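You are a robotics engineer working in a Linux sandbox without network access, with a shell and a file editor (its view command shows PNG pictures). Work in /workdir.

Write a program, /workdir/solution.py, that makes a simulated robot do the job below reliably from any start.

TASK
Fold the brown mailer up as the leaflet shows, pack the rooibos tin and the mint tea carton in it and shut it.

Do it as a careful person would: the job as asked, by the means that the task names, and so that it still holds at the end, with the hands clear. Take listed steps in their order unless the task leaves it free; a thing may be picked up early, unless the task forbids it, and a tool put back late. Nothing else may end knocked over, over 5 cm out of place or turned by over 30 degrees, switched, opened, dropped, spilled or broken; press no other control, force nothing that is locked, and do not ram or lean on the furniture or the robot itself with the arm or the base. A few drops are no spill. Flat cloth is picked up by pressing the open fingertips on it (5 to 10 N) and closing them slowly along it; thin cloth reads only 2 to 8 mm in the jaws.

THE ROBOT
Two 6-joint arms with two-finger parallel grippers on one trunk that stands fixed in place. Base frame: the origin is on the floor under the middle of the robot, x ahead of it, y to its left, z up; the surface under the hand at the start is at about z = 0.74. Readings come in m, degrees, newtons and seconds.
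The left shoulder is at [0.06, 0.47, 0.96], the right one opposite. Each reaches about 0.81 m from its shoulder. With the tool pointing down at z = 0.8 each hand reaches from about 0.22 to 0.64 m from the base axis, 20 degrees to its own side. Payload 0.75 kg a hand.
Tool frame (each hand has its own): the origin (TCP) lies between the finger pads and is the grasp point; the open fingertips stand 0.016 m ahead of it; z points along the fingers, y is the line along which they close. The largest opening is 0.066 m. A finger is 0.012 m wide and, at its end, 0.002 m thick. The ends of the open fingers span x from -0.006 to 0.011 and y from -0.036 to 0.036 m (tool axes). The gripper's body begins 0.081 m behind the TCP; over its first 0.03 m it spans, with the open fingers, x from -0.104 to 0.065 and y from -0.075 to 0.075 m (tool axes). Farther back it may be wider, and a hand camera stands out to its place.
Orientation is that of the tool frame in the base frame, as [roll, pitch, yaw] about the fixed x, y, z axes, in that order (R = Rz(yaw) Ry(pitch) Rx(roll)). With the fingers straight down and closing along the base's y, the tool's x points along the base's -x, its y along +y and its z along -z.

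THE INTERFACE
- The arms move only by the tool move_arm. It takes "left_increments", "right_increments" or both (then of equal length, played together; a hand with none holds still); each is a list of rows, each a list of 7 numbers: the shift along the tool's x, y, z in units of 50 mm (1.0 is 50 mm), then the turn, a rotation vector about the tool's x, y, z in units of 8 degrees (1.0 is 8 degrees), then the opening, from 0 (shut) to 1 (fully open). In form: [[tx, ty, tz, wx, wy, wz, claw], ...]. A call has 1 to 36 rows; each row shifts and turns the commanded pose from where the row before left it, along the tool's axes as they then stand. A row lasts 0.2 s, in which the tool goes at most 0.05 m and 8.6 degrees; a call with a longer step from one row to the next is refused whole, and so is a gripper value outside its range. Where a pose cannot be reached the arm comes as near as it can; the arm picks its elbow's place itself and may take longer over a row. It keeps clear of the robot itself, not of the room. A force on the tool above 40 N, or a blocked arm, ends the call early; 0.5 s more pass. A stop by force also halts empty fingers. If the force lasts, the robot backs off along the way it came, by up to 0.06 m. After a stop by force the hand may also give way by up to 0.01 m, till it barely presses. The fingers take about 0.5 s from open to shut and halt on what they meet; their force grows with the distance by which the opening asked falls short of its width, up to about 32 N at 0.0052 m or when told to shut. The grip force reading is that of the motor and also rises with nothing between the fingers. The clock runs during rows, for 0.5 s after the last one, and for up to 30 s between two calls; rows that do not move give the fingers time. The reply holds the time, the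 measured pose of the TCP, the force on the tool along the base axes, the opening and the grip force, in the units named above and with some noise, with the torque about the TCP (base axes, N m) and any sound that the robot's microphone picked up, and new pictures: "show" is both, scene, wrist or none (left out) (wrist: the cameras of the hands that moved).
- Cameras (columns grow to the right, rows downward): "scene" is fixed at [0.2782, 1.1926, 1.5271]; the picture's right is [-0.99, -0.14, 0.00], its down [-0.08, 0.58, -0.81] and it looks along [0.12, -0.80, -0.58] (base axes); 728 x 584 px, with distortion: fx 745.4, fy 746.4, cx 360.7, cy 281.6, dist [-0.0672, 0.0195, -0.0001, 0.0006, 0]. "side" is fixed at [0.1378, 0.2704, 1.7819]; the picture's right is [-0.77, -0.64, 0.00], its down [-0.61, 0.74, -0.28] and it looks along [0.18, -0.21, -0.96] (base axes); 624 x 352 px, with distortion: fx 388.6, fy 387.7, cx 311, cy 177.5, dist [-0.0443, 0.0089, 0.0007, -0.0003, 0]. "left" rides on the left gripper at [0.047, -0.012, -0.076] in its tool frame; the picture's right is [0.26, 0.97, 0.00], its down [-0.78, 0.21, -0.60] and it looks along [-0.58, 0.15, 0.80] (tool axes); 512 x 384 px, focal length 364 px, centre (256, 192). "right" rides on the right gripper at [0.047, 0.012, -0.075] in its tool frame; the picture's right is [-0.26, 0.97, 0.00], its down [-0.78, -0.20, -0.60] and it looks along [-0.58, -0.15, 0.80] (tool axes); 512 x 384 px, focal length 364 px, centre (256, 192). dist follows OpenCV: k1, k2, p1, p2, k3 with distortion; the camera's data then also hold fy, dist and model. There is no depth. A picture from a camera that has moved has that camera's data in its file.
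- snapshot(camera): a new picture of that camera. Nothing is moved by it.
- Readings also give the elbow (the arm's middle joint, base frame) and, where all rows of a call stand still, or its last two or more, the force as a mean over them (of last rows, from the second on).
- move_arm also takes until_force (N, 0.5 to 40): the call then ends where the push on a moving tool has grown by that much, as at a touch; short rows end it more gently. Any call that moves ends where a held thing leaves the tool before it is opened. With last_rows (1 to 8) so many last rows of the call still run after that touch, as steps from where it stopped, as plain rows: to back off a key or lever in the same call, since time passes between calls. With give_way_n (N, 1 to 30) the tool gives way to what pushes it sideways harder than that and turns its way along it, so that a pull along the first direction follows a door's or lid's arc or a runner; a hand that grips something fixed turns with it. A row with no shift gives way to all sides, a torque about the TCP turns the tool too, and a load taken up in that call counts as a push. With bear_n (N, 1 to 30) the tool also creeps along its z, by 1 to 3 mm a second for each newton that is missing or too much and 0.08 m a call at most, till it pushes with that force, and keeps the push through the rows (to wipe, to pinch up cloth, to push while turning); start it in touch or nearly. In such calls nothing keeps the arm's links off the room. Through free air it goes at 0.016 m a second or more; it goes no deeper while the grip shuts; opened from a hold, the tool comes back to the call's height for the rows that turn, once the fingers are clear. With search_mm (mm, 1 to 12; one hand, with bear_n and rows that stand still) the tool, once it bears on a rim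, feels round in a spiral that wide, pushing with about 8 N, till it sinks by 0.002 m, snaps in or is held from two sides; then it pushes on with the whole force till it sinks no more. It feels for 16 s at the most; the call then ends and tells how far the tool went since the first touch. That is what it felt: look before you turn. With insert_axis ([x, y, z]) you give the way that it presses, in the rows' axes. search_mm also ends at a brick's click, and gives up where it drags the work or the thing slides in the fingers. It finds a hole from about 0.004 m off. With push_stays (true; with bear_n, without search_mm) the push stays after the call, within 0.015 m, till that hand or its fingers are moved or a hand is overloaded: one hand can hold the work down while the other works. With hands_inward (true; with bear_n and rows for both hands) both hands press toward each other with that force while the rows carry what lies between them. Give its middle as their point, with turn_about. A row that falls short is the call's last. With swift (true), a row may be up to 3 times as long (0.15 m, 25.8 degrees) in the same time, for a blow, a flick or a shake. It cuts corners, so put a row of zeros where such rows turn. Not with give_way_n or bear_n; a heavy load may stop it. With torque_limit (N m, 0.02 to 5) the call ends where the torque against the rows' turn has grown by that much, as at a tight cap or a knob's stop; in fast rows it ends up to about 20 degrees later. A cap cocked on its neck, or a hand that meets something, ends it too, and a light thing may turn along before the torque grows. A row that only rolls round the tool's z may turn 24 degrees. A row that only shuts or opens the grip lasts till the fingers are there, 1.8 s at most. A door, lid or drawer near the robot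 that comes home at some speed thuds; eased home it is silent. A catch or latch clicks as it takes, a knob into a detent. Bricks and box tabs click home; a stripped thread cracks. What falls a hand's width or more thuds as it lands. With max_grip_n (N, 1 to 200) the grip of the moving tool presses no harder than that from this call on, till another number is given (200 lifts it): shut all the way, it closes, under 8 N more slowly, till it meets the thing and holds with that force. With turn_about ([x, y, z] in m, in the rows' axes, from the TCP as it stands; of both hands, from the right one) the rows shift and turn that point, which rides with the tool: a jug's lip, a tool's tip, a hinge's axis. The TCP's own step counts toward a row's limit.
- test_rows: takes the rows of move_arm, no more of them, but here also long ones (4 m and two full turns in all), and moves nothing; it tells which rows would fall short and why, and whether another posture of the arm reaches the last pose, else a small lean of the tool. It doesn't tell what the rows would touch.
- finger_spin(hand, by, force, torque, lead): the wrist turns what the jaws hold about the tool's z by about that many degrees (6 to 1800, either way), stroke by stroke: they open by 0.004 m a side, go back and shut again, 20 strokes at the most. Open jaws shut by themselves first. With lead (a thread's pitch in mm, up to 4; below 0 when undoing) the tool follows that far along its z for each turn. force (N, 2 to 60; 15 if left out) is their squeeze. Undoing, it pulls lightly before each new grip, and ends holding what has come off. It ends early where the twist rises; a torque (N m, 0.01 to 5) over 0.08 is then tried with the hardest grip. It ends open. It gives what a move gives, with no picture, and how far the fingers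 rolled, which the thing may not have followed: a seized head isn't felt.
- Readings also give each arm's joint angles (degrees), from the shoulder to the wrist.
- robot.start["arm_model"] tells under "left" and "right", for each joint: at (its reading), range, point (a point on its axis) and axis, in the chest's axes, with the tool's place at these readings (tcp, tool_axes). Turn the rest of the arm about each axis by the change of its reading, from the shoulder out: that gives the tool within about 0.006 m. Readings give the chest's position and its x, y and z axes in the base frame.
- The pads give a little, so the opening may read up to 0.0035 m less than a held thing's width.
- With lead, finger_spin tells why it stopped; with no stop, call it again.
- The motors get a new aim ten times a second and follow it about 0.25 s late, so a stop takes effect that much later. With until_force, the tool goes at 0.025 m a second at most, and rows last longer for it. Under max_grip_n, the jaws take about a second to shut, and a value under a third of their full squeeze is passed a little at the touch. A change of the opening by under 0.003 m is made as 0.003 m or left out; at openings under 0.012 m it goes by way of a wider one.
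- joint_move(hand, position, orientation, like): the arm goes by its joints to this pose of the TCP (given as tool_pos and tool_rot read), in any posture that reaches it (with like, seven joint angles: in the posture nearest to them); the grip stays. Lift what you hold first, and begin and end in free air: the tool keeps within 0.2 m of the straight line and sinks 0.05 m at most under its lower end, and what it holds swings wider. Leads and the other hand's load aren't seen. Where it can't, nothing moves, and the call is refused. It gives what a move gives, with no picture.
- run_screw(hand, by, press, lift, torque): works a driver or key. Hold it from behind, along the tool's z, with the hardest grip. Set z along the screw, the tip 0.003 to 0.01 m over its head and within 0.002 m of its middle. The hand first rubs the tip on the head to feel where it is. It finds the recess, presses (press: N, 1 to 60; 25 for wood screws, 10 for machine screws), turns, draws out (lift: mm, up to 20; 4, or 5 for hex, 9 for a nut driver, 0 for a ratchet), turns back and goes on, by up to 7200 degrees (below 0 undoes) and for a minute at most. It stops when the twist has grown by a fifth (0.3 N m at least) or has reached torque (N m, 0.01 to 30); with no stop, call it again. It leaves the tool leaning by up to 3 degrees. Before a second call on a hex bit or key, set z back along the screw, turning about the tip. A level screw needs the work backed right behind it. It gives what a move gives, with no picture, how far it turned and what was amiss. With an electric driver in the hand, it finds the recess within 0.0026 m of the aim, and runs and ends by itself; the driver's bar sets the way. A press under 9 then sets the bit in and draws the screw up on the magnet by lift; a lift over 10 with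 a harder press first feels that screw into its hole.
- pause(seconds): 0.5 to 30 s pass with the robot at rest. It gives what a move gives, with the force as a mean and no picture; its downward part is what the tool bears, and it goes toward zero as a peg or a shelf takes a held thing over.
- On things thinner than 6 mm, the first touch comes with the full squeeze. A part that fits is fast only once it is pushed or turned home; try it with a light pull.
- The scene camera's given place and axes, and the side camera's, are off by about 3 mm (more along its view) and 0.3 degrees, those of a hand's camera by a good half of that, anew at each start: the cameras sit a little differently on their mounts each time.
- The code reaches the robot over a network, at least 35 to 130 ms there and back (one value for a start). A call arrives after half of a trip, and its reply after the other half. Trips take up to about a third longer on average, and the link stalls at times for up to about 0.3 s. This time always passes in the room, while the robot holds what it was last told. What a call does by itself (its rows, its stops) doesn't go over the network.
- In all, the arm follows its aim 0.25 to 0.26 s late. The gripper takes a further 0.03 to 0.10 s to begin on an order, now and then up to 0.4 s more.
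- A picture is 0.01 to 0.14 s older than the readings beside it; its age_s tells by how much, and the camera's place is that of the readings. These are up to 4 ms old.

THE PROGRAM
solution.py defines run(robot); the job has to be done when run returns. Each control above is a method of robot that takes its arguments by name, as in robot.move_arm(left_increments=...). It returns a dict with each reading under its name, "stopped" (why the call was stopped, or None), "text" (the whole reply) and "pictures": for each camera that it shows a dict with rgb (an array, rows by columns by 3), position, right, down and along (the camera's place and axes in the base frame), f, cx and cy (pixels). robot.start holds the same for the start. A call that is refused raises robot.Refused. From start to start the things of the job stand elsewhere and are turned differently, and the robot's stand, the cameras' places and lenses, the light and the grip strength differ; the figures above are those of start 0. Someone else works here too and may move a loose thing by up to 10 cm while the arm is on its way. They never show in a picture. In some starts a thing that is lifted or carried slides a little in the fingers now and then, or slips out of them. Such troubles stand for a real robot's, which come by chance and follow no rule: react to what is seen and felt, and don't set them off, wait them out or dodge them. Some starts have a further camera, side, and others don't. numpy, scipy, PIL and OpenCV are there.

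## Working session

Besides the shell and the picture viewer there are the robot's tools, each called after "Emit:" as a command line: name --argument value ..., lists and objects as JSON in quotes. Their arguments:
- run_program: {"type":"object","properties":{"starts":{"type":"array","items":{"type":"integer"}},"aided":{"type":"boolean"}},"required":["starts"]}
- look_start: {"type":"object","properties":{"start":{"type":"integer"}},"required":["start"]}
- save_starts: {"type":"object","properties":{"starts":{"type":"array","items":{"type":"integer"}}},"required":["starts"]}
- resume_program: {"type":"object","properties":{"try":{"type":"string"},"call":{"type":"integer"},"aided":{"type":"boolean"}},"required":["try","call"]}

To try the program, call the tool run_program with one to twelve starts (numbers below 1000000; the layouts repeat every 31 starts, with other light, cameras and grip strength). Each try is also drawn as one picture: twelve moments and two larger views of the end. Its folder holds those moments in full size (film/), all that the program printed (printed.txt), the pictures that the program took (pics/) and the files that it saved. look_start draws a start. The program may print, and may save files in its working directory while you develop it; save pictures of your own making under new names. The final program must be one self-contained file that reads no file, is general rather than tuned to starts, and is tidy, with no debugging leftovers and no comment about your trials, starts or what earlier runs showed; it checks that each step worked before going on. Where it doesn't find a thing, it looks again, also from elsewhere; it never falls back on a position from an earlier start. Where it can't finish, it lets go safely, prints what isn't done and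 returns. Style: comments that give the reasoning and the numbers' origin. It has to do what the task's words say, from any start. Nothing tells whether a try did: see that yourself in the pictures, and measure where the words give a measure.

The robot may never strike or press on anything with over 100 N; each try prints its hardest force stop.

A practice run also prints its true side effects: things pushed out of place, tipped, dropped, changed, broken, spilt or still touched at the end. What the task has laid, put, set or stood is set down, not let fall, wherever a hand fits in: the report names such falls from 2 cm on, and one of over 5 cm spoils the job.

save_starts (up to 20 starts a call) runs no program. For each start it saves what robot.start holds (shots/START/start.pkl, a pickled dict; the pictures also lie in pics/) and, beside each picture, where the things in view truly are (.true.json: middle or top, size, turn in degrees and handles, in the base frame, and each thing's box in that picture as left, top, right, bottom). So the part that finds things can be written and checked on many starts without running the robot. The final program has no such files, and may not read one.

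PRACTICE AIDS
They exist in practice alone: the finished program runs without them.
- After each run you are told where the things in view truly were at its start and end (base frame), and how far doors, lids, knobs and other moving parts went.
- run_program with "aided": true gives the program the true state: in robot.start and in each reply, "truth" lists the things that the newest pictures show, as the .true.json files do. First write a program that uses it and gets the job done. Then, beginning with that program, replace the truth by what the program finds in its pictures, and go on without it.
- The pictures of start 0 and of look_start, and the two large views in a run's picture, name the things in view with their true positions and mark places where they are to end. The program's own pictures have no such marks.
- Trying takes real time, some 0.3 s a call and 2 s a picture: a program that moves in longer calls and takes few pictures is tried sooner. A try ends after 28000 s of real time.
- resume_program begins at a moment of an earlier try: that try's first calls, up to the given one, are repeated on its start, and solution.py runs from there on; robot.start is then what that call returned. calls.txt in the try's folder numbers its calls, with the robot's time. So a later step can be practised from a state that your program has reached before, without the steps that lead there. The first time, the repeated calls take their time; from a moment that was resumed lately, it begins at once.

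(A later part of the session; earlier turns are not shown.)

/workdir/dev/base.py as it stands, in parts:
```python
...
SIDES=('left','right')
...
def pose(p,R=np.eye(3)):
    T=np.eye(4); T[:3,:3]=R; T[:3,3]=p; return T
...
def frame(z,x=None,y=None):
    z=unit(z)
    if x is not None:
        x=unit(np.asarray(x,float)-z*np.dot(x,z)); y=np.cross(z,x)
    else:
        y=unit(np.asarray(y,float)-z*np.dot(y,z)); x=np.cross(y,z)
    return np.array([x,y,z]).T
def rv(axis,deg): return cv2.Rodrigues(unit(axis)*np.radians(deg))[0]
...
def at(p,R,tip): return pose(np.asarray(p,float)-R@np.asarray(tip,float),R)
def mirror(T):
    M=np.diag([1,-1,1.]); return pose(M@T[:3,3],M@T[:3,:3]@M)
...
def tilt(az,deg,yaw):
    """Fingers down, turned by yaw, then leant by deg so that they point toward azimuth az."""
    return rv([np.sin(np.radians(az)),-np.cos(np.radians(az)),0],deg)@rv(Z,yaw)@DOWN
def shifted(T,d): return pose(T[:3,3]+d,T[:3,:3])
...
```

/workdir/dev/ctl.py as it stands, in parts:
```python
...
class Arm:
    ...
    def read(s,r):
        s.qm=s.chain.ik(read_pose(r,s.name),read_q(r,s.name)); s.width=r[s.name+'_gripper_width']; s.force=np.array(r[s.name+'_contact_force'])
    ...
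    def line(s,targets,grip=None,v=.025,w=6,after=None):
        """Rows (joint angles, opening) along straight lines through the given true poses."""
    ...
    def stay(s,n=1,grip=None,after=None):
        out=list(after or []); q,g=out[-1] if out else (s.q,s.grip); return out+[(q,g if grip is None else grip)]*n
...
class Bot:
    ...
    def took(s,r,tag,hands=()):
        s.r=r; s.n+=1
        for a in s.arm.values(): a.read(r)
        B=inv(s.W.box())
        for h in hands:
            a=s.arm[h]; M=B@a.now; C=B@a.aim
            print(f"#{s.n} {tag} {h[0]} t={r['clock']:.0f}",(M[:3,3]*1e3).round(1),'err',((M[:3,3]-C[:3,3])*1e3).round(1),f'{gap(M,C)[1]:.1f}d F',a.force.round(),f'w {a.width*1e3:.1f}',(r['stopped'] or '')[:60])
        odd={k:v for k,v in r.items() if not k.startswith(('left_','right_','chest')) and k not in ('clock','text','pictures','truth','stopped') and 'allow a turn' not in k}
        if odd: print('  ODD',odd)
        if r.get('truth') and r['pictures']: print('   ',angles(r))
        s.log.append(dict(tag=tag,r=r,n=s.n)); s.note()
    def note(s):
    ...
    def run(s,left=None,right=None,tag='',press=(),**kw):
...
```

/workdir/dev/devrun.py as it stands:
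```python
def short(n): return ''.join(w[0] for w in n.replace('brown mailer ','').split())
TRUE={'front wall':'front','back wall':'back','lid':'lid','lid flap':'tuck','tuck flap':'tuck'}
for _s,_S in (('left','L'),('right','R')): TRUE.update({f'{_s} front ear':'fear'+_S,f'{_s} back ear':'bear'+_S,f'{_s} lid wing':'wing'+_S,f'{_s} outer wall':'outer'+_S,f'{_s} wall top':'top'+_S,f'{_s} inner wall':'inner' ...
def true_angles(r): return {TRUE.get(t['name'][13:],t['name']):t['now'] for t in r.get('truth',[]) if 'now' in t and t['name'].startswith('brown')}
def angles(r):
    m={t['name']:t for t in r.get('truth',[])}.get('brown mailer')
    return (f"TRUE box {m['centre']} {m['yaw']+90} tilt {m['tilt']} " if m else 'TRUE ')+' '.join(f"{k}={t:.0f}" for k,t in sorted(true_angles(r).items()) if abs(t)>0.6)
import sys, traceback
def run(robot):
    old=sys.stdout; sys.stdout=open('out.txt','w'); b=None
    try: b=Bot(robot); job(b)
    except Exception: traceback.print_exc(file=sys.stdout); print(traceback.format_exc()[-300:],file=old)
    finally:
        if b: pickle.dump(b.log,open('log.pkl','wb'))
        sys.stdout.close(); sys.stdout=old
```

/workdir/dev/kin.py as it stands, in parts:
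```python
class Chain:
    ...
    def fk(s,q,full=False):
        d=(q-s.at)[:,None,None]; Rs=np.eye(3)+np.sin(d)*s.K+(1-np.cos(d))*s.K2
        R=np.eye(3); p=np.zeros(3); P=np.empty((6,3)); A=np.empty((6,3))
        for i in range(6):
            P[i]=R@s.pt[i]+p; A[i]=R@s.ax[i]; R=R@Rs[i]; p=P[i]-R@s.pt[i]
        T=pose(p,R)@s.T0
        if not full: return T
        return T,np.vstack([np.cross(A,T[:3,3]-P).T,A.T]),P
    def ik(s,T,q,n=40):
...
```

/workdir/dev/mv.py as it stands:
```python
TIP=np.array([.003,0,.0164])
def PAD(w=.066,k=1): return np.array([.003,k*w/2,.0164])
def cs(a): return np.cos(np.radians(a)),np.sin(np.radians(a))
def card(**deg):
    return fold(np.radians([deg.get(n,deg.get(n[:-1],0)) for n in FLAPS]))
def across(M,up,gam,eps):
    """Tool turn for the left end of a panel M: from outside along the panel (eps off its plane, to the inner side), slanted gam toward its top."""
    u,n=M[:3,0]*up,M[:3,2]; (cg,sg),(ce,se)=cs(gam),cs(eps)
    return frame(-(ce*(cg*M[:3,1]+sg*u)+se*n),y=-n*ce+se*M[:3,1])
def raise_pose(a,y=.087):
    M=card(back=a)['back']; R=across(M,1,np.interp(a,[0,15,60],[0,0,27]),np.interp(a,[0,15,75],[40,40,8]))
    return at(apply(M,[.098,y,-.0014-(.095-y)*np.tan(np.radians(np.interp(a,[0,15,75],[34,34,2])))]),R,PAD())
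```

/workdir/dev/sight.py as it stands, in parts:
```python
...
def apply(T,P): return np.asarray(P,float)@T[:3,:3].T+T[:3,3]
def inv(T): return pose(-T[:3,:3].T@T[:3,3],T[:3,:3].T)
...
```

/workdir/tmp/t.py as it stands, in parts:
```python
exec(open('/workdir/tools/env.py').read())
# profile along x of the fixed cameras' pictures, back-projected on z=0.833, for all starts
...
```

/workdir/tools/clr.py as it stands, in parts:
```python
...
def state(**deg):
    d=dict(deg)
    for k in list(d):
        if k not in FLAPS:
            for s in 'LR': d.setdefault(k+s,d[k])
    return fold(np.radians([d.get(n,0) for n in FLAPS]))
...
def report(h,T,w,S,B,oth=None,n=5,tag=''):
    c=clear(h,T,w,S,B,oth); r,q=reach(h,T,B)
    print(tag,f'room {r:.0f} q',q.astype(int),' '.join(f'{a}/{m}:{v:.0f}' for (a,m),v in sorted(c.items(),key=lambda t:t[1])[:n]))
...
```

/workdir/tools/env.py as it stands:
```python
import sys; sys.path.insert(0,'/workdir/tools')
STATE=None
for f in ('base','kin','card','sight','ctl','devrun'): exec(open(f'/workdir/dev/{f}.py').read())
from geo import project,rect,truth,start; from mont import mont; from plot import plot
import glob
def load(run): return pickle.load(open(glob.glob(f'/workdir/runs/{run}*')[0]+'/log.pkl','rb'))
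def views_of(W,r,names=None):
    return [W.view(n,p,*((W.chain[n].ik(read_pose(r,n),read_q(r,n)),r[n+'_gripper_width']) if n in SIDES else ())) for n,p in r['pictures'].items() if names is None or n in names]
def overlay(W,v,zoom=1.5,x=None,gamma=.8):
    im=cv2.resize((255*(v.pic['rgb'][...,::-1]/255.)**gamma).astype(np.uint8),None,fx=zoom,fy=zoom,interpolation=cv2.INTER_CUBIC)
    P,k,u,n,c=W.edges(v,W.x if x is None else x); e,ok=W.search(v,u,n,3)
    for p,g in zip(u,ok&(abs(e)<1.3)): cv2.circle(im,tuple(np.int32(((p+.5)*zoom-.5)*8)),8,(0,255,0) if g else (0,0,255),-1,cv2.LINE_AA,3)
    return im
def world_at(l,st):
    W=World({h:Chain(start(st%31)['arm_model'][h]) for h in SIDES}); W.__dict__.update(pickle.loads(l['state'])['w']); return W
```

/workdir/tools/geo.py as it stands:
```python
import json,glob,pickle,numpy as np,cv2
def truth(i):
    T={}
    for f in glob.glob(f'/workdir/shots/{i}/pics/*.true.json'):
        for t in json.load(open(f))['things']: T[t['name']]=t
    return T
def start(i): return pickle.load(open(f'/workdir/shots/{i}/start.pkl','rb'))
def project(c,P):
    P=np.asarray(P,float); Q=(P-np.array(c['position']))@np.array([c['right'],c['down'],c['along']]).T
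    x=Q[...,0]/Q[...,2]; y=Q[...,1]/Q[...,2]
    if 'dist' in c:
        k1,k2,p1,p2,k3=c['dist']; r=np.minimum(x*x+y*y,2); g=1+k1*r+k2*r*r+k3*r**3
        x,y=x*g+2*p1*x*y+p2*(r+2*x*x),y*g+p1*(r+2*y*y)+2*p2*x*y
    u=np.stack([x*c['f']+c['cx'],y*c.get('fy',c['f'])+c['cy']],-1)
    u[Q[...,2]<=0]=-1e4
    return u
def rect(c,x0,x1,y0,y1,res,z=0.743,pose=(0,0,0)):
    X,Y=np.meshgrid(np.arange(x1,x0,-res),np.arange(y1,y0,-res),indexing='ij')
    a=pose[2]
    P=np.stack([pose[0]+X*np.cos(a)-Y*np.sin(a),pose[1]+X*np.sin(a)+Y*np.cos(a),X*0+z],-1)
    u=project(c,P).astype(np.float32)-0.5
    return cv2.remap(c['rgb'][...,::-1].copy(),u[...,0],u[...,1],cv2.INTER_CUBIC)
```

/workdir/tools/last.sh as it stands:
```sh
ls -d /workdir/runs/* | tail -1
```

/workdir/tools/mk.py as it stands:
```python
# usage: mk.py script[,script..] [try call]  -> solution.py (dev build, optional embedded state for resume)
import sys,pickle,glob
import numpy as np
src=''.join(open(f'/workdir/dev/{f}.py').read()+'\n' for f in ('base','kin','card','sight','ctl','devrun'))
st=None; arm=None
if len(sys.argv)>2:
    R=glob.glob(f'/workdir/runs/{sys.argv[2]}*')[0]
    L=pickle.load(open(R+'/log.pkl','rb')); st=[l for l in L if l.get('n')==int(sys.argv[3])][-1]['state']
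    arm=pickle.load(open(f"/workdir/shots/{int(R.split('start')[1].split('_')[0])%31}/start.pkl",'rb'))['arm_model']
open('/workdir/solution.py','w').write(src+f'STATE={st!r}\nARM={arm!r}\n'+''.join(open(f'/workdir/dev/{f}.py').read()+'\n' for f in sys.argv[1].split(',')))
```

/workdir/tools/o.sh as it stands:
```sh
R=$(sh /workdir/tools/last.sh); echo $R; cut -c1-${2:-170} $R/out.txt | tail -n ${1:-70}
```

View /workdir/tmp/v.png

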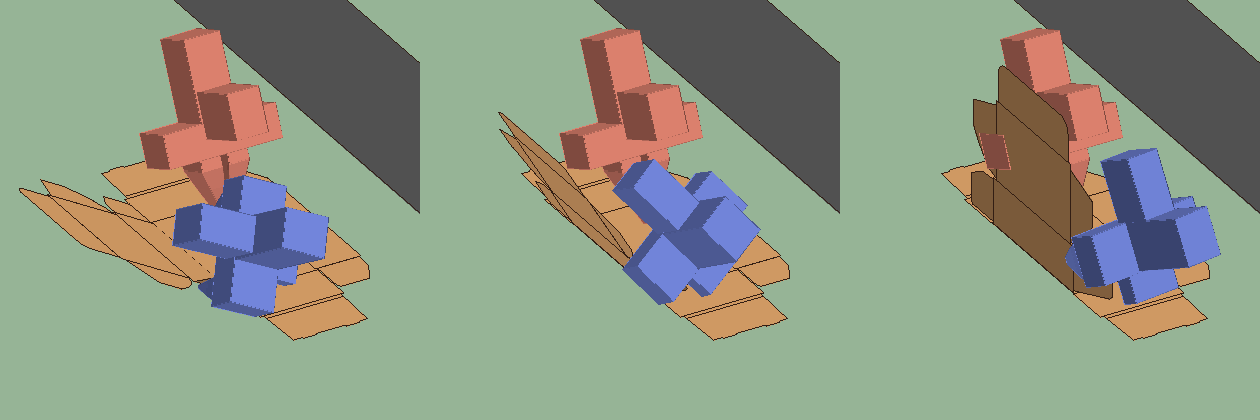

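```bash
cd /workdir; sed -i 's/\[0,0,27\]/[0,0,22]/; s/\[40,40,8\]/[40,40,12]/; s/\[34,34,2\]/[34,34,6]/' dev/mv.py
python3 - <<'E'
s=open('/workdir/dev/ctl.py').read()
old=s[s.index("            print(f\"#{s.n}"):s.index("        odd=")]
s=s.replace(old,'''            print(f"#{s.n} {tag} {h[0]}",*(M[:3,3]*1e3).round().astype(int),'e',*((M[:3,3]-C[:3,3])*1e3).round().astype(int),'F',*a.force.round().astype(int),f'w{a.width*1e3:.0f}',(r['stopped'] or '')[:60],end='| ')
''').replace("        if r.get('truth') and r['pictures']: print('   ',angles(r))\n","        if r.get('truth') and r['pictures']: print(angles(r))\n        elif hands: print()\n")
open('/workdir/dev/ctl.py','w').write(s)
s=open('/workdir/dev/devrun.py').read()
s=s.replace("""f"TRUE box {m['centre']} {m['yaw']+90} tilt {m['tilt']} " if m else 'TRUE '""","""f"T {m['centre'][0]*1e3:.0f} {m['centre'][1]*1e3:.0f} {m['yaw']+90:.0f}{' TILT%d'%m['tilt'] if m['tilt'] else ''} " if m else 'T '""").replace('abs(t)>0.6','abs(t)>1.5')
open('/workdir/dev/devrun.py','w').write(s)
E
cat > dev/e12.py <<'E'
def job(b):
    L,R=b.left,b.right; B=pose([.360,.0055,.74],rv(Z,2)); S=lambda T:B@mirror(T)
    H=lambda z:B@at([-.035,.055,z],tilt(-60,28,-90),TIP)
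    b.run(left=L.line([shifted(L.aim,Z*.03),H(.015)]),right=R.line(shifted(R.aim,np.array([0,-.04,0.01]))))
    b.run(left=L.line([H(.003),H(-.004)],v=.004),tag='hold',press=['left'])
    R2=tilt(-90,50,0); P=lambda y,z:S(at([.098,y,z],R2,PAD()))
    b.run(right=R.line([P(.165,.02),P(.155,.004)],v=.01),tag='behind',show='both')
    b.run(right=R.line([P(.12,.003),P(.102,.003)],v=.006),tag='under',show='both')
    b.run(right=R.line([P(.101,.012)],v=.004),tag='lift',show='both')
    b.run(right=R.line(S(raise_pose(17)),v=.004),tag='in',show='both')
    last=17
    for a in (30,45,60,75,92):
        b.run(right=R.line([S(raise_pose(k)) for k in np.linspace(last,a,4)[1:]],v=.008),tag=f'up{a}',show='both'); last=a
    b.run(right=R.stay(25),tag='wait',show='both')
    b.run(right=R.line([S(raise_pose(k)) for k in (80,70,60,50,40)],v=.008),tag='free',show='both')
E
python3 tools/mk.py mv,e12 016 16
```

```text
(no output)
```

Emit:
resume_program --try "016_start23" --call 16 --aided true

```text
start 23: the program ran to its end; ended at 68 s after 13 calls; force stops 0; side effects: mailer is still touched; mailer right back ear is still touched; picture: runs/019_start23/film.png
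truly, at the start (base frame, m): brown mailer middle [0.354, 0.008, 0.741], turned -88.0 degrees; rooibos tin middle [0.506, 0.273, 0.749], turned -129.0 degrees; brown mailer inside top [0.358, 0.008, 0.743], turned -88.0 degrees; mint tea carton middle [0.276, -0.292, 0.749], turned -69.0 degrees; brown mailer left outer wall middle [0.351, 0.138, 0.741], turned to -0.0 degrees (shut 90.0, open 0.0); brown mailer left wall top middle [0.35, 0.173, 0.741], turned to 0.0 degrees (shut 90.0, open 0.0); brown mailer left inner wall middle [0.349, 0.207, 0.741], turned to 0.0 degrees (shut 90.0, open 0.0); brown mailer left front ear middle [0.265, 0.126, 0.741], turned to -0.0 degrees (shut 90.0, open 0.0); brown mailer right wall top middle [0.359, -0.156, 0.741], turned to 0.0 degrees (shut 90.0, open 0.0); brown mailer right front ear middle [0.271, -0.114, 0.741], turned to -0.0 degrees (shut 90.0, open 0.0); brown mailer right outer wall middle [0.358, -0.122, 0.741], turned to -0.0 degrees (shut 90.0, open 0.0); brown mailer right inner wall middle [0.36, -0.191, 0.741], turned to 0.0 degrees (shut 90.0, open 0.0); brown mailer left back ear middle [0.438, 0.131, 0.741], turned to 0.0 degrees (shut 90.0, open 0.0); brown mailer right back ear middle [0.444, -0.109, 0.741], turned to 0.0 degrees (shut 90.0, open 0.0); brown mailer front wall middle [0.267, 0.006, 0.741], turned to 0.0 degrees (shut 90.0, open 0.0); brown mailer back wall middle [0.443, 0.011, 0.741], turned to -0.0 degrees (shut 90.0, open 0.0)
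truly, at the end (base frame, m): brown mailer middle [0.364, 0.002, 0.741], turned -86.0 degrees; rooibos tin middle [0.506, 0.273, 0.749], turned -129.0 degrees; brown mailer inside top [0.368, 0.002, 0.743], turned -86.0 degrees; mint tea carton middle [0.276, -0.292, 0.749], turned -69.0 degrees; brown mailer right back ear middle [0.459, -0.109, 0.752], turned to 24.1 degrees (shut 90.0, open 0.0); brown mailer front wall middle [0.277, -0.004, 0.742], turned to 0.5 degrees (shut 90.0, open 0.0); brown mailer left front ear middle [0.269, 0.115, 0.742], turned to 0.0 degrees (shut 90.0, open 0.0); brown mailer left outer wall middle [0.355, 0.132, 0.742], turned to 0.0 degrees (shut 90.0, open 0.0); brown mailer right outer wall middle [0.373, -0.128, 0.742], turned to 0.0 degrees (shut 90.0, open 0.0); brown mailer back wall middle [0.452, 0.008, 0.742], turned to -0.0 degrees (shut 90.0, open 0.0); brown mailer right wall top middle [0.376, -0.162, 0.742], turned to -0.0 degrees (shut 90.0, open 0.0); brown mailer left wall top middle [0.352, 0.166, 0.742], turned to -0.0 degrees (shut 90.0, open 0.0); brown mailer right lid wing middle [0.546, -0.095, 0.742], turned to 0.1 degrees (shut 90.0, open 0.0); brown mailer right inner wall middle [0.378, -0.197, 0.742], turned to -0.0 degrees (shut 90.0, open 0.0); brown mailer left back ear middle [0.442, 0.128, 0.742], turned to 0.0 degrees (shut 90.0, open 0.0); brown mailer left inner wall middle [0.35, 0.201, 0.742], turned to -0.0 degrees (shut 90.0, open 0.0)
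truly, parts that move: brown mailer left outer wall turns from 90 (shut) to 0 (open) degrees: -0 at the start, -0 to -0 on the way, 0 at the end; brown mailer left wall top turns from 90 (shut) to 0 (open) degrees: 0 at the start, 0 to 0 on the way, -0 at the end; brown mailer left inner wall turns from 90 (shut) to 0 (open) degrees: 0 at the start, 0 to 0 on the way, -0 at the end; brown mailer left front ear turns from 90 (shut) to 0 (open) degrees: -0 at the start, -0 to -0 on the way, 0 at the end; brown mailer right wall top turns from 90 (shut) to 0 (open) degrees: 0 at the start, 0 to 0 on the way, -0 at the end; brown mailer right front ear turns from 90 (shut) to 0 (open) degrees: -0 at the start, -0 to -0 on the way, -0 at the end; brown mailer right outer wall turns from 90 (shut) to 0 (open) degrees: -0 at the start, -0 to -0 on the way, 0 at the end; brown mailer right inner wall turns from 90 (shut) to 0 (open) degrees: 0 at the start, 0 to 0 on the way, -0 at the end
```

```bash
cd /workdir; sh tools/o.sh 120 200
```

```text
/workdir/runs/019_start23
#17  l -36 50 30 e 1 -1 -1 F 7 -8 -7 w0 | #17  r 84 -153 69 e 0 1 2 F 11 8 -3 w66 | 
#18 hold l -36 46 19 e 0 -4 7 F -6 8 10 w0 | 
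#19 behind r 102 -153 39 e -2 2 -1 F -9 -5 4 w66 | T 361 3 3 bearR=32
#20 under r 102 -100 38 e -1 2 0 F -9 -6 3 w66 | T 361 2 3 bearR=32
#21 lift r 104 -101 45 e 0 0 -3 F 10 5 -8 w66 | T 362 2 3 bearR=42
#22 in r 98 -92 40 e 5 -5 -3 F 10 1 -8 w66 | T 363 3 4 bearR=55
#23 up30 r 87 -96 44 e 3 -5 -7 F 10 4 -11 w66 | T 363 3 4 back=2 bearR=71 lid=-3
#24 up45 r 72 -95 58 e 2 0 -1 F 9 4 -7 w66 | T 363 3 4 bearR=94
#25 up60 r 56 -97 61 e 1 0 1 F 8 5 -7 w66 | T 364 2 4 bearR=96
#26 up75 r 39 -102 58 e -1 0 -1 F 1 0 3 w66 | T 364 2 4 bearR=96
#27 up92 r 22 -102 48 e -2 0 -2 F 4 2 3 w66 | T 364 2 4 bearR=52
#28 wait r 23 -102 52 e -1 0 2 F 5 3 -7 w66 | T 364 2 4 bearR=52
#29 free r 74 -92 55 e -1 1 -1 F -7 -6 5 w66 | T 364 2 4 bearR=24
```

```bash
cd /workdir; cat > dev/e13.py <<'E'
def job(b):
    L,R=b.left,b.right; B=pose([.360,.005,.74],rv(Z,2)); S=lambda T:B@mirror(T)
    H=lambda z:B@at([-.035,.055,z],tilt(-60,28,-90),TIP)
    b.run(left=L.line([shifted(L.aim,Z*.03),H(.015)]),right=R.line(shifted(R.aim,np.array([0,0,0.05]))))
    b.run(left=L.line([H(.003),H(-.004)],v=.004),tag='hold',press=['left'])
    def G(a,up=0):
        M=card(back=a,bear=90)['bearL']; return S(shifted(at(apply(M,[.088,.128,0]),tilt(0,a*.55,0),TIP),Z*up))
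    b.run(right=R.line([G(0,.06)],.5),tag='over',show='both')
    b.run(right=R.line([G(0)],v=.01),tag='down',show='both')
    b.run(right=R.stay(2,0),tag='grip',show='both',max_grip_n=4)
    last=0
    for a in (10,20,30,45,60,75,88):
        b.run(right=R.stay(3,after=R.line([G(k) for k in np.linspace(last,a,4)[1:]],v=.006)),tag=f'up{a}',show='both'); last=a
    b.run(right=R.stay(30),tag='wait',show='both')
    b.run(right=R.stay(5,.5),tag='open',show='both',max_grip_n=200)
    b.run(right=R.stay(30),tag='wait',show='both')
E
python3 tools/mk.py mv,e13 016 30
```

```text
(no output)
```

Emit:
resume_program --try "016_start23" --call 30 --aided true

```text
start 23: the program ran to its end; ended at 135 s after 15 calls; force stops 0; side effects: mailer is still touched; picture: runs/020_start23/film.png
truly, at the start (base frame, m): brown mailer middle [0.354, 0.008, 0.741], turned -88.0 degrees; rooibos tin middle [0.506, 0.273, 0.749], turned -129.0 degrees; brown mailer inside top [0.358, 0.008, 0.743], turned -88.0 degrees; mint tea carton middle [0.276, -0.292, 0.749], turned -69.0 degrees; brown mailer left outer wall middle [0.351, 0.138, 0.741], turned to -0.0 degrees (shut 90.0, open 0.0); brown mailer left wall top middle [0.35, 0.173, 0.741], turned to 0.0 degrees (shut 90.0, open 0.0); brown mailer left inner wall middle [0.349, 0.207, 0.741], turned to 0.0 degrees (shut 90.0, open 0.0); brown mailer left front ear middle [0.265, 0.126, 0.741], turned to -0.0 degrees (shut 90.0, open 0.0); brown mailer right wall top middle [0.359, -0.156, 0.741], turned to 0.0 degrees (shut 90.0, open 0.0); brown mailer right front ear middle [0.271, -0.114, 0.741], turned to -0.0 degrees (shut 90.0, open 0.0); brown mailer right outer wall middle [0.358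, -0.122, 0.741], turned to -0.0 degrees (shut 90.0, open 0.0); brown mailer right inner wall middle [0.36, -0.191, 0.741], turned to 0.0 degrees (shut 90.0, open 0.0); brown mailer left back ear middle [0.438, 0.131, 0.741], turned to 0.0 degrees (shut 90.0, open 0.0); brown mailer right back ear middle [0.444, -0.109, 0.741], turned to 0.0 degrees (shut 90.0, open 0.0); brown mailer front wall middle [0.267, 0.006, 0.741], turned to 0.0 degrees (shut 90.0, open 0.0); brown mailer back wall middle [0.443, 0.011, 0.741], turned to -0.0 degrees (shut 90.0, open 0.0)
truly, at the end (base frame, m): brown mailer middle [0.351, -0.007, 0.741], turned -96.0 degrees; rooibos tin middle [0.506, 0.273, 0.749], turned -129.0 degrees; brown mailer inside top [0.355, -0.007, 0.743], turned -96.0 degrees; mint tea carton middle [0.276, -0.292, 0.749], turned -69.0 degrees; brown mailer right back ear middle [0.421, -0.107, 0.773], turned to 94.5 degrees (shut 90.0, open 0.0); brown mailer right outer wall middle [0.338, -0.136, 0.742], turned to 0.0 degrees (shut 90.0, open 0.0); brown mailer front wall middle [0.264, 0.002, 0.742], turned to 1.2 degrees (shut 90.0, open 0.0); brown mailer left front ear middle [0.277, 0.121, 0.742], turned to 0.1 degrees (shut 90.0, open 0.0); brown mailer left outer wall middle [0.364, 0.123, 0.742], turned to 0.2 degrees (shut 90.0, open 0.0); brown mailer right wall top middle [0.335, -0.171, 0.742], turned to -0.0 degrees (shut 90.0, open 0.0); brown mailer back wall middle [0.438, -0.015, 0.749], turned to 13.7 degrees (shut 90.0, open 0.0); brown mailer left wall top middle [0.367, 0.157, 0.742], turned to -0.0 degrees (shut 90.0, open 0.0); brown mailer right inner wall middle [0.332, -0.205, 0.742], turned to -0.0 degrees (shut 90.0, open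 0.0); brown mailer right front ear middle [0.253, -0.118, 0.742], turned to 0.1 degrees (shut 90.0, open 0.0); brown mailer right lid wing middle [0.511, -0.133, 0.769], turned to 0.1 degrees (shut 90.0, open 0.0); brown mailer left back ear middle [0.448, 0.104, 0.749], turned to 0.1 degrees (shut 90.0, open 0.0)
truly, parts that move: brown mailer left outer wall turns from 90 (shut) to 0 (open) degrees: -0 at the start, -0 to 0.7 on the way, 0.2 at the end; brown mailer left wall top turns from 90 (shut) to 0 (open) degrees: 0 at the start, 0 to 0 on the way, -0 at the end; brown mailer left inner wall turns from 90 (shut) to 0 (open) degrees: 0 at the start, 0 to 0 on the way, -0 at the end; brown mailer left front ear turns from 90 (shut) to 0 (open) degrees: -0 at the start, -0 to 0.1 on the way, 0.1 at the end; brown mailer right wall top turns from 90 (shut) to 0 (open) degrees: 0 at the start, 0 to 0 on the way, -0 at the end; brown mailer right front ear turns from 90 (shut) to 0 (open) degrees: -0 at the start, -0 to 0.1 on the way, 0.1 at the end; brown mailer right outer wall turns from 90 (shut) to 0 (open) degrees: -0 at the start, -0 to -0 on the way, 0 at the end; brown mailer right inner wall turns from 90 (shut) to 0 (open) degrees: 0 at the start, 0 to 0 on the way, -0 at the end
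```

```bash
cd /workdir; sh tools/o.sh 120 200
```

```text
/workdir/runs/020_start23
#31  l -35 50 30 e 2 -1 0 F 6 -9 -7 w0 | #31  r 84 -94 123 e -1 0 4 F 0 -1 -5 w66 | 
#32 hold l -35 45 19 e 2 -5 7 F -4 7 11 w0 | 
#33 over r 93 -104 113 e -1 0 2 F -13 -12 -1 w33 | T 361 2 3 bearR=94
#34 down r 92 -104 52 e -1 0 2 F 2 1 4 w33 | T 362 2 3 bearR=94
#35 grip r 95 -103 53 e 1 1 2 F -9 -8 2 w18 | T 362 2 3 bearR=93
#36 up10 r 84 -104 55 e -2 0 -1 F 10 8 -7 w2 | T 360 -1 1 TILT2 back=2 bearR=89 front=2 lid=-2
#37 up20 r 77 -106 59 e 0 -2 -1 F 12 12 -6 w2 | T 359 -2 0 TILT3 back=6 bearR=90 front=3 lid=-2
#38 up30 r 69 -107 62 e 1 -3 0 F 12 10 -5 w2 | T 358 -3 0 TILT4 back=11 bearR=90 front=4 lid=-2
#39 up45 r 58 -110 64 e 5 -6 1 F 11 8 -6 w3 | T 356 -5 -2 TILT4 back=16 bearR=91 front=4 lid=-2
#40 up60 r 47 -111 63 e 7 -7 3 F 12 6 -3 w3 | T 354 -6 -3 TILT3 back=24 bearR=92 front=3 lid=-2
#41 up75 r 33 -111 56 e 6 -7 1 F 6 0 4 w4 | T 351 -7 -5 back=34 bearR=95 lid=-2
#42 up88 r 27 -109 55 e 10 -6 8 F 7 0 8 w5 | T 351 -7 -6 back=41 bearR=97 lid=-2
#43 wait r 23 -110 52 e 6 -6 5 F 5 0 7 w5 | T 351 -7 -6 back=43 bearR=96
#44 open r 16 -104 47 e -1 0 -1 F -3 -7 5 w33 | T 351 -7 -6 back=14 bearR=94
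#45 wait r 17 -104 47 e 0 0 0 F -2 -4 4 w33 | T 351 -7 -6 back=14 bearR=94
```

```bash
cd /workdir
cat >> dev/mv.py <<'E'
def ear_grip(wall,a,w,gam,flip=False,r=.02,u=.04,back=0.,off=0.):
    """Left tool holding an ear by its faces, slanted gam toward the wall's top."""
    k=1 if wall=='back' else -1; n=wall[0]+'ear'; M=card(**{wall:a,n:w})[n+'L']; c,s=cs(gam)
    R=frame(-(c*M[:3,1]+s*k*M[:3,0]),y=M[:3,2]*(1 if flip else -1))
    return at(apply(M,[k*(.0565+u),.095+r,off]),R,TIP+[0,0,back])
E
cat > tmp/t1.py <<'E'
exec(open('/workdir/tools/env.py').read()); exec(open('/workdir/tools/clr.py').read()); exec(open('/workdir/dev/mv.py').read())
import sys
for wall,x,gam,flip in (('back',.32,30,False),('back',.32,38,True),('front',.42,38,False),('front',.45,28,True)):
    B=pose([x,0,.74]); print(wall,x,gam,flip); ims=[]
    for a,w in ((0,55),(30,40),(60,15),(90,-5),(115,-15),(145,-28)):
        n=wall[0]+'ear'; S=state(**{'back':87,wall:a,n:w}); T=ear_grip(wall,a,w,gam,flip); S.pop(n+'L')
        report('left',T,.003,S,B,(mirror(T),0),tag=a,n=5)
E
python3 tmp/t1.py
```

```text
back 0.32 30 False
0 room 13 q [29 57 67 44 77  1] f+/table:13 f-/back:17 f+/back:17 f-/table:17 rail/table:19
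30 room 30 q [ 30  40  98  62  48 -43] f-/back:17 f+/back:17 f-/lid:22 f+/lid:23 f+/wingL:25
60 room 31 q [  27   39  110   90   50 -107] f-/back:17 f+/back:18 f+/wingL:21 f-/wingL:23 f-/lid:24
90 room 28 q [  27   39  113   94   54 -147] f+/back:18 f-/back:18 f-/wingL:21 f+/wingL:22 f+/lid:25
115 room -4 q [  30   35  120  102   47 -179] f+/back:17 f-/back:18 f-/wingL:21 f+/wingL:23 f+/lid:24
145 room 39 q [ 38  31 128 125  37 135] f+/back:17 f-/back:17 rail/innerL:20 rail/table:23 f-/wingL:23
back 0.32 38 True
0 room -2 q [  29   62   57   44   88 -177] f-/table:13 f+/back:16 f-/back:16 f+/table:16 rail/table:17
30 room 28 q [ 30  42  91  53  56 145] f+/back:16 f-/back:16 cam/wingL:17 f+/lid:22 f-/lid:23
60 room 32 q [ 28  38 107  77  49  85] cam/wingL:8 f+/back:17 f-/back:17 f-/wingL:20 f+/wingL:22
90 room 34 q [ 29  36 113  86  46  41] cam/wingL:7 f-/back:17 f+/back:17 dummy/table:18 f+/wingL:19
115 room 38 q [ 33  32 121 102  38   3] cam/wingL:8 f-/back:17 f+/back:17 f+/wingL:20 f-/wingL:22
145 room 34 q [ 42  29 130 141  31 -56] cam/wingL:12 f-/back:16 f+/back:17 rail/innerL:22 f+/wingL:22
front 0.42 38 False
0 room 30 q [  63   31  131 -143   35 -145] f+/table:13 f-/front:16 f+/front:16 f-/table:16 rail/table:17
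30 room 37 q [ 46  26 128 138  19 -60] f-/front:16 f+/front:16 f+/table:29 f-/table:33 f+/outerL:36
60 room 40 q [ 36  30 126 115  37 -11] f-/front:17 f+/front:17 dummy/table:28 rail/table:33 f+/table:33
90 room 38 q [ 33  32 122 105  40  32] f+/front:17 f-/front:17 dummy/table:18 f-/outerL:35 f+/outerL:35
115 room 35 q [ 30  35 113  84  45  76] f+/front:17 f-/front:17 dummy/table:27 f-/outerL:32 f+/outerL:35
145 room 27 q [ 28  43  97  63  57 124] cam/wingL:15 f+/front:16 f-/front:17 rail/innerL:22 f-/outerL:25
front 0.45 28 True
0 room -99 q [  53   30  127 -168   21   49] dummy/stand:-4 f-/table:13 f+/front:17 f-/front:17 f+/table:17
30 room 25 q [ 38  30 120 101  28 150] f+/front:17 f-/front:17 f-/table:28 f+/table:33 f-/outerL:36
60 room 1 q [ 29  37 118 104  49 174] f+/front:17 f-/front:18 cam/table:27 rail/table:30 cam/innerL:30
90 room 21 q [  28   38  117  108   51 -154] f-/front:18 f+/front:18 cam/innerL:27 cam/table:30 f+/outerL:34
115 room 31 q [  27   39  111   96   50 -116] f-/front:17 f+/front:18 cam/innerL:25 cam/table:28 f+/outerL:31
145 room 27 q [ 26  43  98  74  53 -65] dummy/wingL:1 f-/front:17 f+/front:17 rail/innerL:18 rail/table:21
```

```bash
cd /workdir; cat tools/geo.py | head -30; cat > tmp/t2.py <<'E'
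exec(open('/workdir/tools/env.py').read())
for i in range(31):
    t=truth(i)
    try:
        m=t['brown mailer']; B=pose([*m['centre'][:2],0],rv(Z,m['yaw']+90)); f=lambda n:apply(inv(B),t[n]['centre'])[:2]*1e3
        lf=[k for k in t if 'leaf' in k]
        print(i,np.round(m['centre'][:2],3),round(m['yaw']+90),'tin',f('rooibos tin').round(),'car',f('mint tea carton').round(),[(k,t[k]['centre'],t[k]['yaw']) for k in lf],'side' in start(i)['pictures'])
    except Exception as e: print(i,'err',e)
E
python3 tmp/t2.py
```

```text
import json,glob,pickle,numpy as np,cv2
def truth(i):
    T={}
    for f in glob.glob(f'/workdir/shots/{i}/pics/*.true.json'):
        for t in json.load(open(f))['things']: T[t['name']]=t
    return T
def start(i): return pickle.load(open(f'/workdir/shots/{i}/start.pkl','rb'))
def project(c,P):
    P=np.asarray(P,float); Q=(P-np.array(c['position']))@np.array([c['right'],c['down'],c['along']]).T
    x=Q[...,0]/Q[...,2]; y=Q[...,1]/Q[...,2]
    if 'dist' in c:
        k1,k2,p1,p2,k3=c['dist']; r=np.minimum(x*x+y*y,2); g=1+k1*r+k2*r*r+k3*r**3
        x,y=x*g+2*p1*x*y+p2*(r+2*x*x),y*g+p1*(r+2*y*y)+2*p2*x*y
    u=np.stack([x*c['f']+c['cx'],y*c.get('fy',c['f'])+c['cy']],-1)
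    u[Q[...,2]<=0]=-1e4
    return u
def rect(c,x0,x1,y0,y1,res,z=0.743,pose=(0,0,0)):
    X,Y=np.meshgrid(np.arange(x1,x0,-res),np.arange(y1,y0,-res),indexing='ij')
    a=pose[2]
    P=np.stack([pose[0]+X*np.cos(a)-Y*np.sin(a),pose[1]+X*np.sin(a)+Y*np.cos(a),X*0+z],-1)
    u=project(c,P).astype(np.float32)-0.5
    return cv2.remap(c['rgb'][...,::-1].copy(),u[...,0],u[...,1],cv2.INTER_CUBIC)
0 [0.282 0.124] -8 tin [  6. 310.] car [ 101. -355.] [] True
1 [ 0.319 -0.058] -15 tin [-120.  276.] car [ 219. -219.] [] True
2 [ 0.322 -0.033] 29 tin [215. 307.] car [  32. -313.] [] True
3 [ 0.276 -0.098] -28 tin [-13. 299.] car [ 253. -228.] [] True
4 [ 0.312 -0.03 ] -23 tin [ 19. 390.] car [  54. -278.] [] True
5 [ 0.319 -0.059] 4 tin [ 92. 344.] car [ 123. -290.] [] True
6 [ 0.307 -0.007] 17 tin [163. 325.] car [-109. -289.] [] True
7 [0.33  0.035] -28 tin [-189.  142.] car [  76. -323.] [] True
8 [ 0.336 -0.042] -26 tin [-240.  271.] car [ 115. -223.] [] True
9 [ 0.299 -0.002] 8 tin [160. 328.] car [ 103. -315.] [] True
10 [ 0.374 -0.091] 21 tin [ 95. 330.] car [-136. -263.] [] True
11 [0.354 0.094] 7 tin [ 21. 361.] car [   6. -325.] [] True
12 [ 0.324 -0.135] -34 tin [-25. 307.] car [ 157. -239.] [] True
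13 [0.292 0.003] -14 tin [ -1. 357.] car [ 151. -263.] [] True
14 [0.298 0.042] -31 tin [-195.  237.] car [ 265. -285.] [] True
15 [ 0.375 -0.126] -12 tin [-15. 310.] car [ 137. -271.] [] True
16 [ 0.327 -0.076] 15 tin [159. 308.] car [   3. -423.] [] True
17 [ 0.361 -0.008] 33 tin [144. 239.] car [-108. -278.] [] True
18 [ 0.304 -0.007] 2 tin [ 85. 314.] car [  82. -290.] [] True
19 [ 0.344 -0.124] -20 tin [-124.  241.] car [ 206. -241.] [] True
20 [0.354 0.12 ] 21 tin [191. 268.] car [ -87. -335.] [] True
21 [ 0.324 -0.055] -6 tin [-18. 301.] car [ 160. -257.] [] True
22 [ 0.292 -0.039] 18 tin [261. 285.] car [  21. -425.] [] True
23 [0.354 0.008] 2 tin [161. 260.] car [ -88. -297.] [] True
24 [ 0.327 -0.025] -30 tin [-287.  313.] car [ 197. -326.] [] True
25 [0.325 0.105] -18 tin [-39. 371.] car [ 138. -403.] [] True
26 [ 0.36  -0.132] -8 tin [-108.  308.] car [ 223. -277.] [] True
27 [0.271 0.002] 25 tin [152. 272.] car [  75. -326.] [] True
28 [ 0.295 -0.032] 2 tin [ 67. 385.] car [ 138. -208.] [] True
29 [0.305 0.089] -24 tin [-122.  273.] car [ 150. -281.] [] True
30 [ 0.377 -0.146] -13 tin [-147.  388.] car [ 150. -225.] [] True
```

```bash
cd /workdir; cat > tmp/t1.py <<'E'
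exec(open('/workdir/tools/env.py').read()); exec(open('/workdir/tools/clr.py').read()); exec(open('/workdir/dev/mv.py').read())
for x in (.30,.33):
  for gam in (25,30,35):
    for w in (40,48,55):
        B=pose([x,0,.74]); T=ear_grip('back',0,w,gam,True,r=.024); S=state(bear=w); S.pop('bearL')
        report('left',T,.003,S,B,(mirror(T),0),tag=f'{x} {gam} {w}',n=3)
B=pose([.31,0,.74])
for gam in (25,30,35):
    for a,w in ((75,5),(90,-5),(145,-28)):
        T=ear_grip('back',a,w,gam,True,r=.024,u=.042); S=state(back=a,bear=w); S.pop('bearL')
        report('left',T,.003,S,B,(mirror(T),0),tag=f'{gam} {a}',n=3)
E
python3 tmp/t1.py
```

```text
0.3 25 40 room 19 q [ 26  51  87  61  68 156] rail/table:2 f-/table:12 f+/table:17
0.3 25 48 room 8 q [ 28  49  85  53  66 167] f-/table:15 rail/table:18 f+/table:19
0.3 25 55 room -2 q [ 30  48  82  46  66 177] f-/table:17 f+/table:20 f+/back:21
0.3 30 40 room 16 q [ 26  54  81  58  74 159] rail/table:-2 f-/table:12 f+/table:16
0.3 30 48 room 6 q [ 28  52  79  51  73 169] f-/table:14 rail/table:14 f+/table:18
0.3 30 55 room -3 q [ 30  52  76  45  73 178] f-/table:16 f+/table:20 f+/back:20
0.3 35 40 room 13 q [ 26  57  75  56  80 162] rail/table:-6 f-/table:11 f+/table:16
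0.3 35 48 room 4 q [ 28  56  73  50  80 171] rail/table:10 f-/table:14 f+/table:18
0.3 35 55 room -5 q [ 29  56  70  45  80 180] f-/table:16 f+/table:20 f+/back:20
0.33 25 40 room 15 q [ 24  54  78  58  71 160] rail/table:2 f-/table:12 f+/table:17
0.33 25 48 room 5 q [ 27  53  76  51  70 170] f-/table:15 rail/table:18 f+/table:19
0.33 25 55 room -4 q [ 29  52  73  44  71 179] f-/table:17 f+/table:20 f+/back:21
0.33 30 40 room 12 q [ 24  58  72  56  78 163] rail/table:-2 f-/table:12 f+/table:16
0.33 30 48 room 3 q [ 26  57  69  49  77 172] f-/table:14 rail/table:14 f+/table:18
0.33 30 55 room -4 q [  28   56   66   44   78 -179] f-/table:16 f+/table:20 f+/back:20
0.33 35 40 room 8 q [ 24  62  64  54  84 166] rail/table:-6 f-/table:11 f+/table:16
0.33 35 48 room 0 q [ 26  61  62  48  84 175] rail/table:10 f-/table:14 f+/table:18
0.33 35 55 room -2 q [  28   61   59   43   85 -177] f-/table:16 f+/table:20 f+/back:20
25 75 room 29 q [ 26  41 117 101  58  41] dummy/table:-16 f+/back:22 f-/back:22
25 90 room 29 q [ 25  41 116  98  59  26] dummy/table:-15 f-/back:22 f+/back:22
25 145 room 38 q [ 35  32 127 116  42 -41] rail/innerL:14 rail/table:17 f-/back:21
30 75 room 32 q [ 27  38 115  96  53  48] dummy/table:-3 f+/back:21 f-/back:22
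30 90 room 32 q [ 27  38 116  95  54  30] dummy/table:-1 f-/back:21 f+/back:22
30 145 room 40 q [ 38  30 129 125  38 -46] rail/innerL:19 f-/back:21 rail/table:21
35 75 room 33 q [ 28  37 114  89  50  55] dummy/table:10 cam/wingL:16 f+/back:21
35 90 room 34 q [ 28  36 116  91  49  36] dummy/table:12 cam/wingL:16 f-/back:21
35 145 room 39 q [ 41  29 131 136  34 -53] f-/back:21 cam/wingL:21 f+/back:21
```

```bash
cd /workdir; cat > dev/e14.py <<'E'
def job(b):
    L,R=b.left,b.right; B=pose([.364,.002,.74],rv(Z,4)); S=lambda T:B@mirror(T)
    b.run(right=R.stay(30),tag='wait',show='both')
    b.run(right=R.line([shifted(R.aim,np.array([0,-.02,.03])),shifted(R.aim,np.array([0,-.06,.08]))]),tag='away',show='both')
    P=lambda y,z:S(at([.085,y,z],tilt(90,0,0),TIP))
    b.run(right=R.line([P(.09,.09),P(.09,.045)],0),tag='over',show='both')
    b.run(right=R.line([P(.105,.035),P(.125,.022),P(.133,.003)],v=.006),tag='flat',show='both')
    b.run(right=R.line([P(.125,.03),P(.1,.05)],v=.02),tag='free',show='both')
    b.run(right=R.line([P(.125,.03),P(.133,.003)],v=.01),tag='flat',show='both')
    b.took(b.robot.pause(seconds=15),'pause')
    b.run(right=R.line([P(.125,.03),P(.1,.05)],v=.02),tag='free',show='both')
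    b.run(right=R.stay(35),tag='wait',show='both')
    # friction of card on table: press harder and drag
    for z in (-.004,-.009):
        H=lambda x,z:B@at([x,.05,z],tilt(-60,28,-90),TIP)
        b.run(left=L.line(H(-.035,z),v=.003),tag='press',press=['left'])
        for x in (-.06,-.035): b.run(left=L.line(H(x,z),v=.004),tag='drag',show='both')
E
python3 tools/mk.py mv,e14 019 29
```

```text
(no output)
```

Emit:
resume_program --try "019_start23" --call 29 --aided true

```text
start 23: the program ran to its end; ended at 123 s after 15 calls; force stops 0; side effects: mailer is still touched; picture: runs/021_start23/film.png
truly, at the start (base frame, m): brown mailer middle [0.354, 0.008, 0.741], turned -88.0 degrees; rooibos tin middle [0.506, 0.273, 0.749], turned -129.0 degrees; brown mailer inside top [0.358, 0.008, 0.743], turned -88.0 degrees; mint tea carton middle [0.276, -0.292, 0.749], turned -69.0 degrees; brown mailer left outer wall middle [0.351, 0.138, 0.741], turned to -0.0 degrees (shut 90.0, open 0.0); brown mailer left wall top middle [0.35, 0.173, 0.741], turned to 0.0 degrees (shut 90.0, open 0.0); brown mailer left inner wall middle [0.349, 0.207, 0.741], turned to 0.0 degrees (shut 90.0, open 0.0); brown mailer left front ear middle [0.265, 0.126, 0.741], turned to -0.0 degrees (shut 90.0, open 0.0); brown mailer right wall top middle [0.359, -0.156, 0.741], turned to 0.0 degrees (shut 90.0, open 0.0); brown mailer right front ear middle [0.271, -0.114, 0.741], turned to -0.0 degrees (shut 90.0, open 0.0); brown mailer right outer wall middle [0.358, -0.122, 0.741], turned to -0.0 degrees (shut 90.0, open 0.0); brown mailer right inner wall middle [0.36, -0.191, 0.741], turned to 0.0 degrees (shut 90.0, open 0.0); brown mailer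 left back ear middle [0.438, 0.131, 0.741], turned to 0.0 degrees (shut 90.0, open 0.0); brown mailer right back ear middle [0.444, -0.109, 0.741], turned to 0.0 degrees (shut 90.0, open 0.0); brown mailer front wall middle [0.267, 0.006, 0.741], turned to 0.0 degrees (shut 90.0, open 0.0); brown mailer back wall middle [0.443, 0.011, 0.741], turned to -0.0 degrees (shut 90.0, open 0.0)
truly, at the end (base frame, m): brown mailer middle [0.368, -0.013, 0.741], turned -83.0 degrees; rooibos tin middle [0.506, 0.273, 0.749], turned -129.0 degrees; brown mailer inside top [0.372, -0.013, 0.743], turned -83.0 degrees; mint tea carton middle [0.276, -0.292, 0.749], turned -69.0 degrees; brown mailer right back ear middle [0.468, -0.121, 0.748], turned to 15.5 degrees (shut 90.0, open 0.0); brown mailer front wall middle [0.281, -0.023, 0.742], turned to 0.4 degrees (shut 90.0, open 0.0); brown mailer left front ear middle [0.268, 0.096, 0.742], turned to 0.0 degrees (shut 90.0, open 0.0); brown mailer left outer wall middle [0.353, 0.116, 0.741], turned to 0.0 degrees (shut 90.0, open 0.0); brown mailer right outer wall middle [0.383, -0.142, 0.742], turned to 0.1 degrees (shut 90.0, open 0.0); brown mailer back wall middle [0.455, -0.003, 0.742], turned to -0.0 degrees (shut 90.0, open 0.0); brown mailer left wall top middle [0.349, 0.151, 0.742], turned to 0.0 degrees (shut 90.0, open 0.0); brown mailer right lid wing middle [0.554, -0.102, 0.742], turned to 0.2 degrees (shut 90.0, open 0.0); brown mailer right wall top middle [0.387, -0.177, 0.742], turned to 0.0 degrees (shut 90.0, open 0.0); brown mailer left back ear middle [0.44, 0.116, 0.742], turned to 0.0 degrees (shut 90.0, open 0.0); brown mailer right inner wall middle [0.391, -0.211, 0.742], turned to 0.0 degrees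 (shut 90.0, open 0.0); brown mailer left inner wall middle [0.344, 0.185, 0.742], turned to -0.0 degrees (shut 90.0, open 0.0)
truly, parts that move: brown mailer left outer wall turns from 90 (shut) to 0 (open) degrees: -0 at the start, -0 to -0 on the way, 0 at the end; brown mailer left wall top turns from 90 (shut) to 0 (open) degrees: 0 at the start, 0 to 0 on the way, 0 at the end; brown mailer left inner wall turns from 90 (shut) to 0 (open) degrees: 0 at the start, 0 to 0 on the way, -0 at the end; brown mailer left front ear turns from 90 (shut) to 0 (open) degrees: -0 at the start, -0 to -0 on the way, 0 at the end; brown mailer right wall top turns from 90 (shut) to 0 (open) degrees: 0 at the start, 0 to 0 on the way, 0 at the end; brown mailer right front ear turns from 90 (shut) to 0 (open) degrees: -0 at the start, -0 to -0 on the way, -0 at the end; brown mailer right outer wall turns from 90 (shut) to 0 (open) degrees: -0 at the start, -0 to 0.2 on the way, 0.1 at the end; brown mailer right inner wall turns from 90 (shut) to 0 (open) degrees: 0 at the start, 0 to 0 on the way, 0 at the end
```

```bash
cd /workdir; sh tools/o.sh 120 200
```

```text
/workdir/runs/021_start23
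#30 wait r 74 -94 58 e -1 -1 2 F 4 2 -5 w66 | T 364 2 4 bearR=28
#31 away r 72 -154 137 e -1 -1 1 F 6 4 -5 w66 | T 364 2 4 bearR=40
#32 over r 98 -98 61 e 1 1 0 F 3 2 2 w0 | T 364 2 4 bearR=40
#33 flat r 99 -140 21 e 0 2 1 F 3 3 4 w0 | T 364 1 4 bearR=3
#34 free r 97 -108 68 e 0 1 1 F -12 -12 1 w0 | T 364 1 4 bearR=21
#35 flat r 99 -141 20 e 1 1 1 F 2 3 4 w0 | T 364 1 4 bearR=2
#37 free r 98 -109 68 e 0 0 1 F -12 -12 2 w0 | T 365 1 4 bearR=14
#38 wait r 98 -107 68 e 0 1 2 F -6 -7 0 w0 | T 365 1 4 bearR=14
#39 press l -31 38 19 e 3 -2 8 F -7 12 13 w0 | 
#40 drag l -53 36 20 e 6 -3 8 F 7 -8 -4 w0 | T 349 -5 6 bearR=15
#41 drag l -36 35 19 e -1 -6 7 F -10 8 11 w0 | T 366 -7 6 bearR=15
#42 press l -33 34 19 e 1 -6 12 F -9 11 19 w0 | 
#43 drag l -50 35 20 e 9 -5 13 F 6 -7 1 w0 | T 354 -8 7 bearR=15
#44 drag l -37 31 19 e -2 -10 12 F -9 8 14 w0 | T 368 -13 7 bearR=16
```

```bash
cd /workdir
cat > tmp/t3.py <<'E'
exec(open('/workdir/tools/env.py').read())
C={h:Chain(start(23)['arm_model'][h]) for h in SIDES}; D=[];Tq=[]
for run in ('016','017','019','020','021'):
    for l in load(run):
        st=pickle.loads(l['state']); r=l['r']
        for h in SIDES:
            a=st['a'][h]; qc=C[h].ik(a['cmd'],a['qm']); T,J,_=C[h].fk(a['qm'],True)
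            D.append(np.degrees(qc-a['qm'])); Tq.append(J.T@np.r_[r[h+'_contact_force'],r[h+'_moment']])
D=np.array(D);Tq=np.array(Tq)
for j in range(6):
    A=np.c_[D[:,j],np.ones(len(D))]; c=np.linalg.lstsq(A,Tq[:,j],rcond=None)[0]; print(j,'Nm/deg',c.round(3),'res',(A@c-Tq[:,j]).std().round(3),'range',D[:,j].min().round(2),D[:,j].max().round(2))
E
python3 tmp/t3.py
```

```text
0 Nm/deg [-2.226 -0.121] res 0.655 range -0.97 2.6
1 Nm/deg [-1.882 -1.169] res 1.599 range -2.26 2.01
2 Nm/deg [-4.038  0.905] res 1.288 range -1.19 1.35
3 Nm/deg [-0.082 -0.084] res 0.41 range -1.53 3.03
4 Nm/deg [-0.617  0.09 ] res 1.339 range -1.37 1.02
5 Nm/deg [-0.016 -0.006] res 0.048 range -2.79 1.56
```

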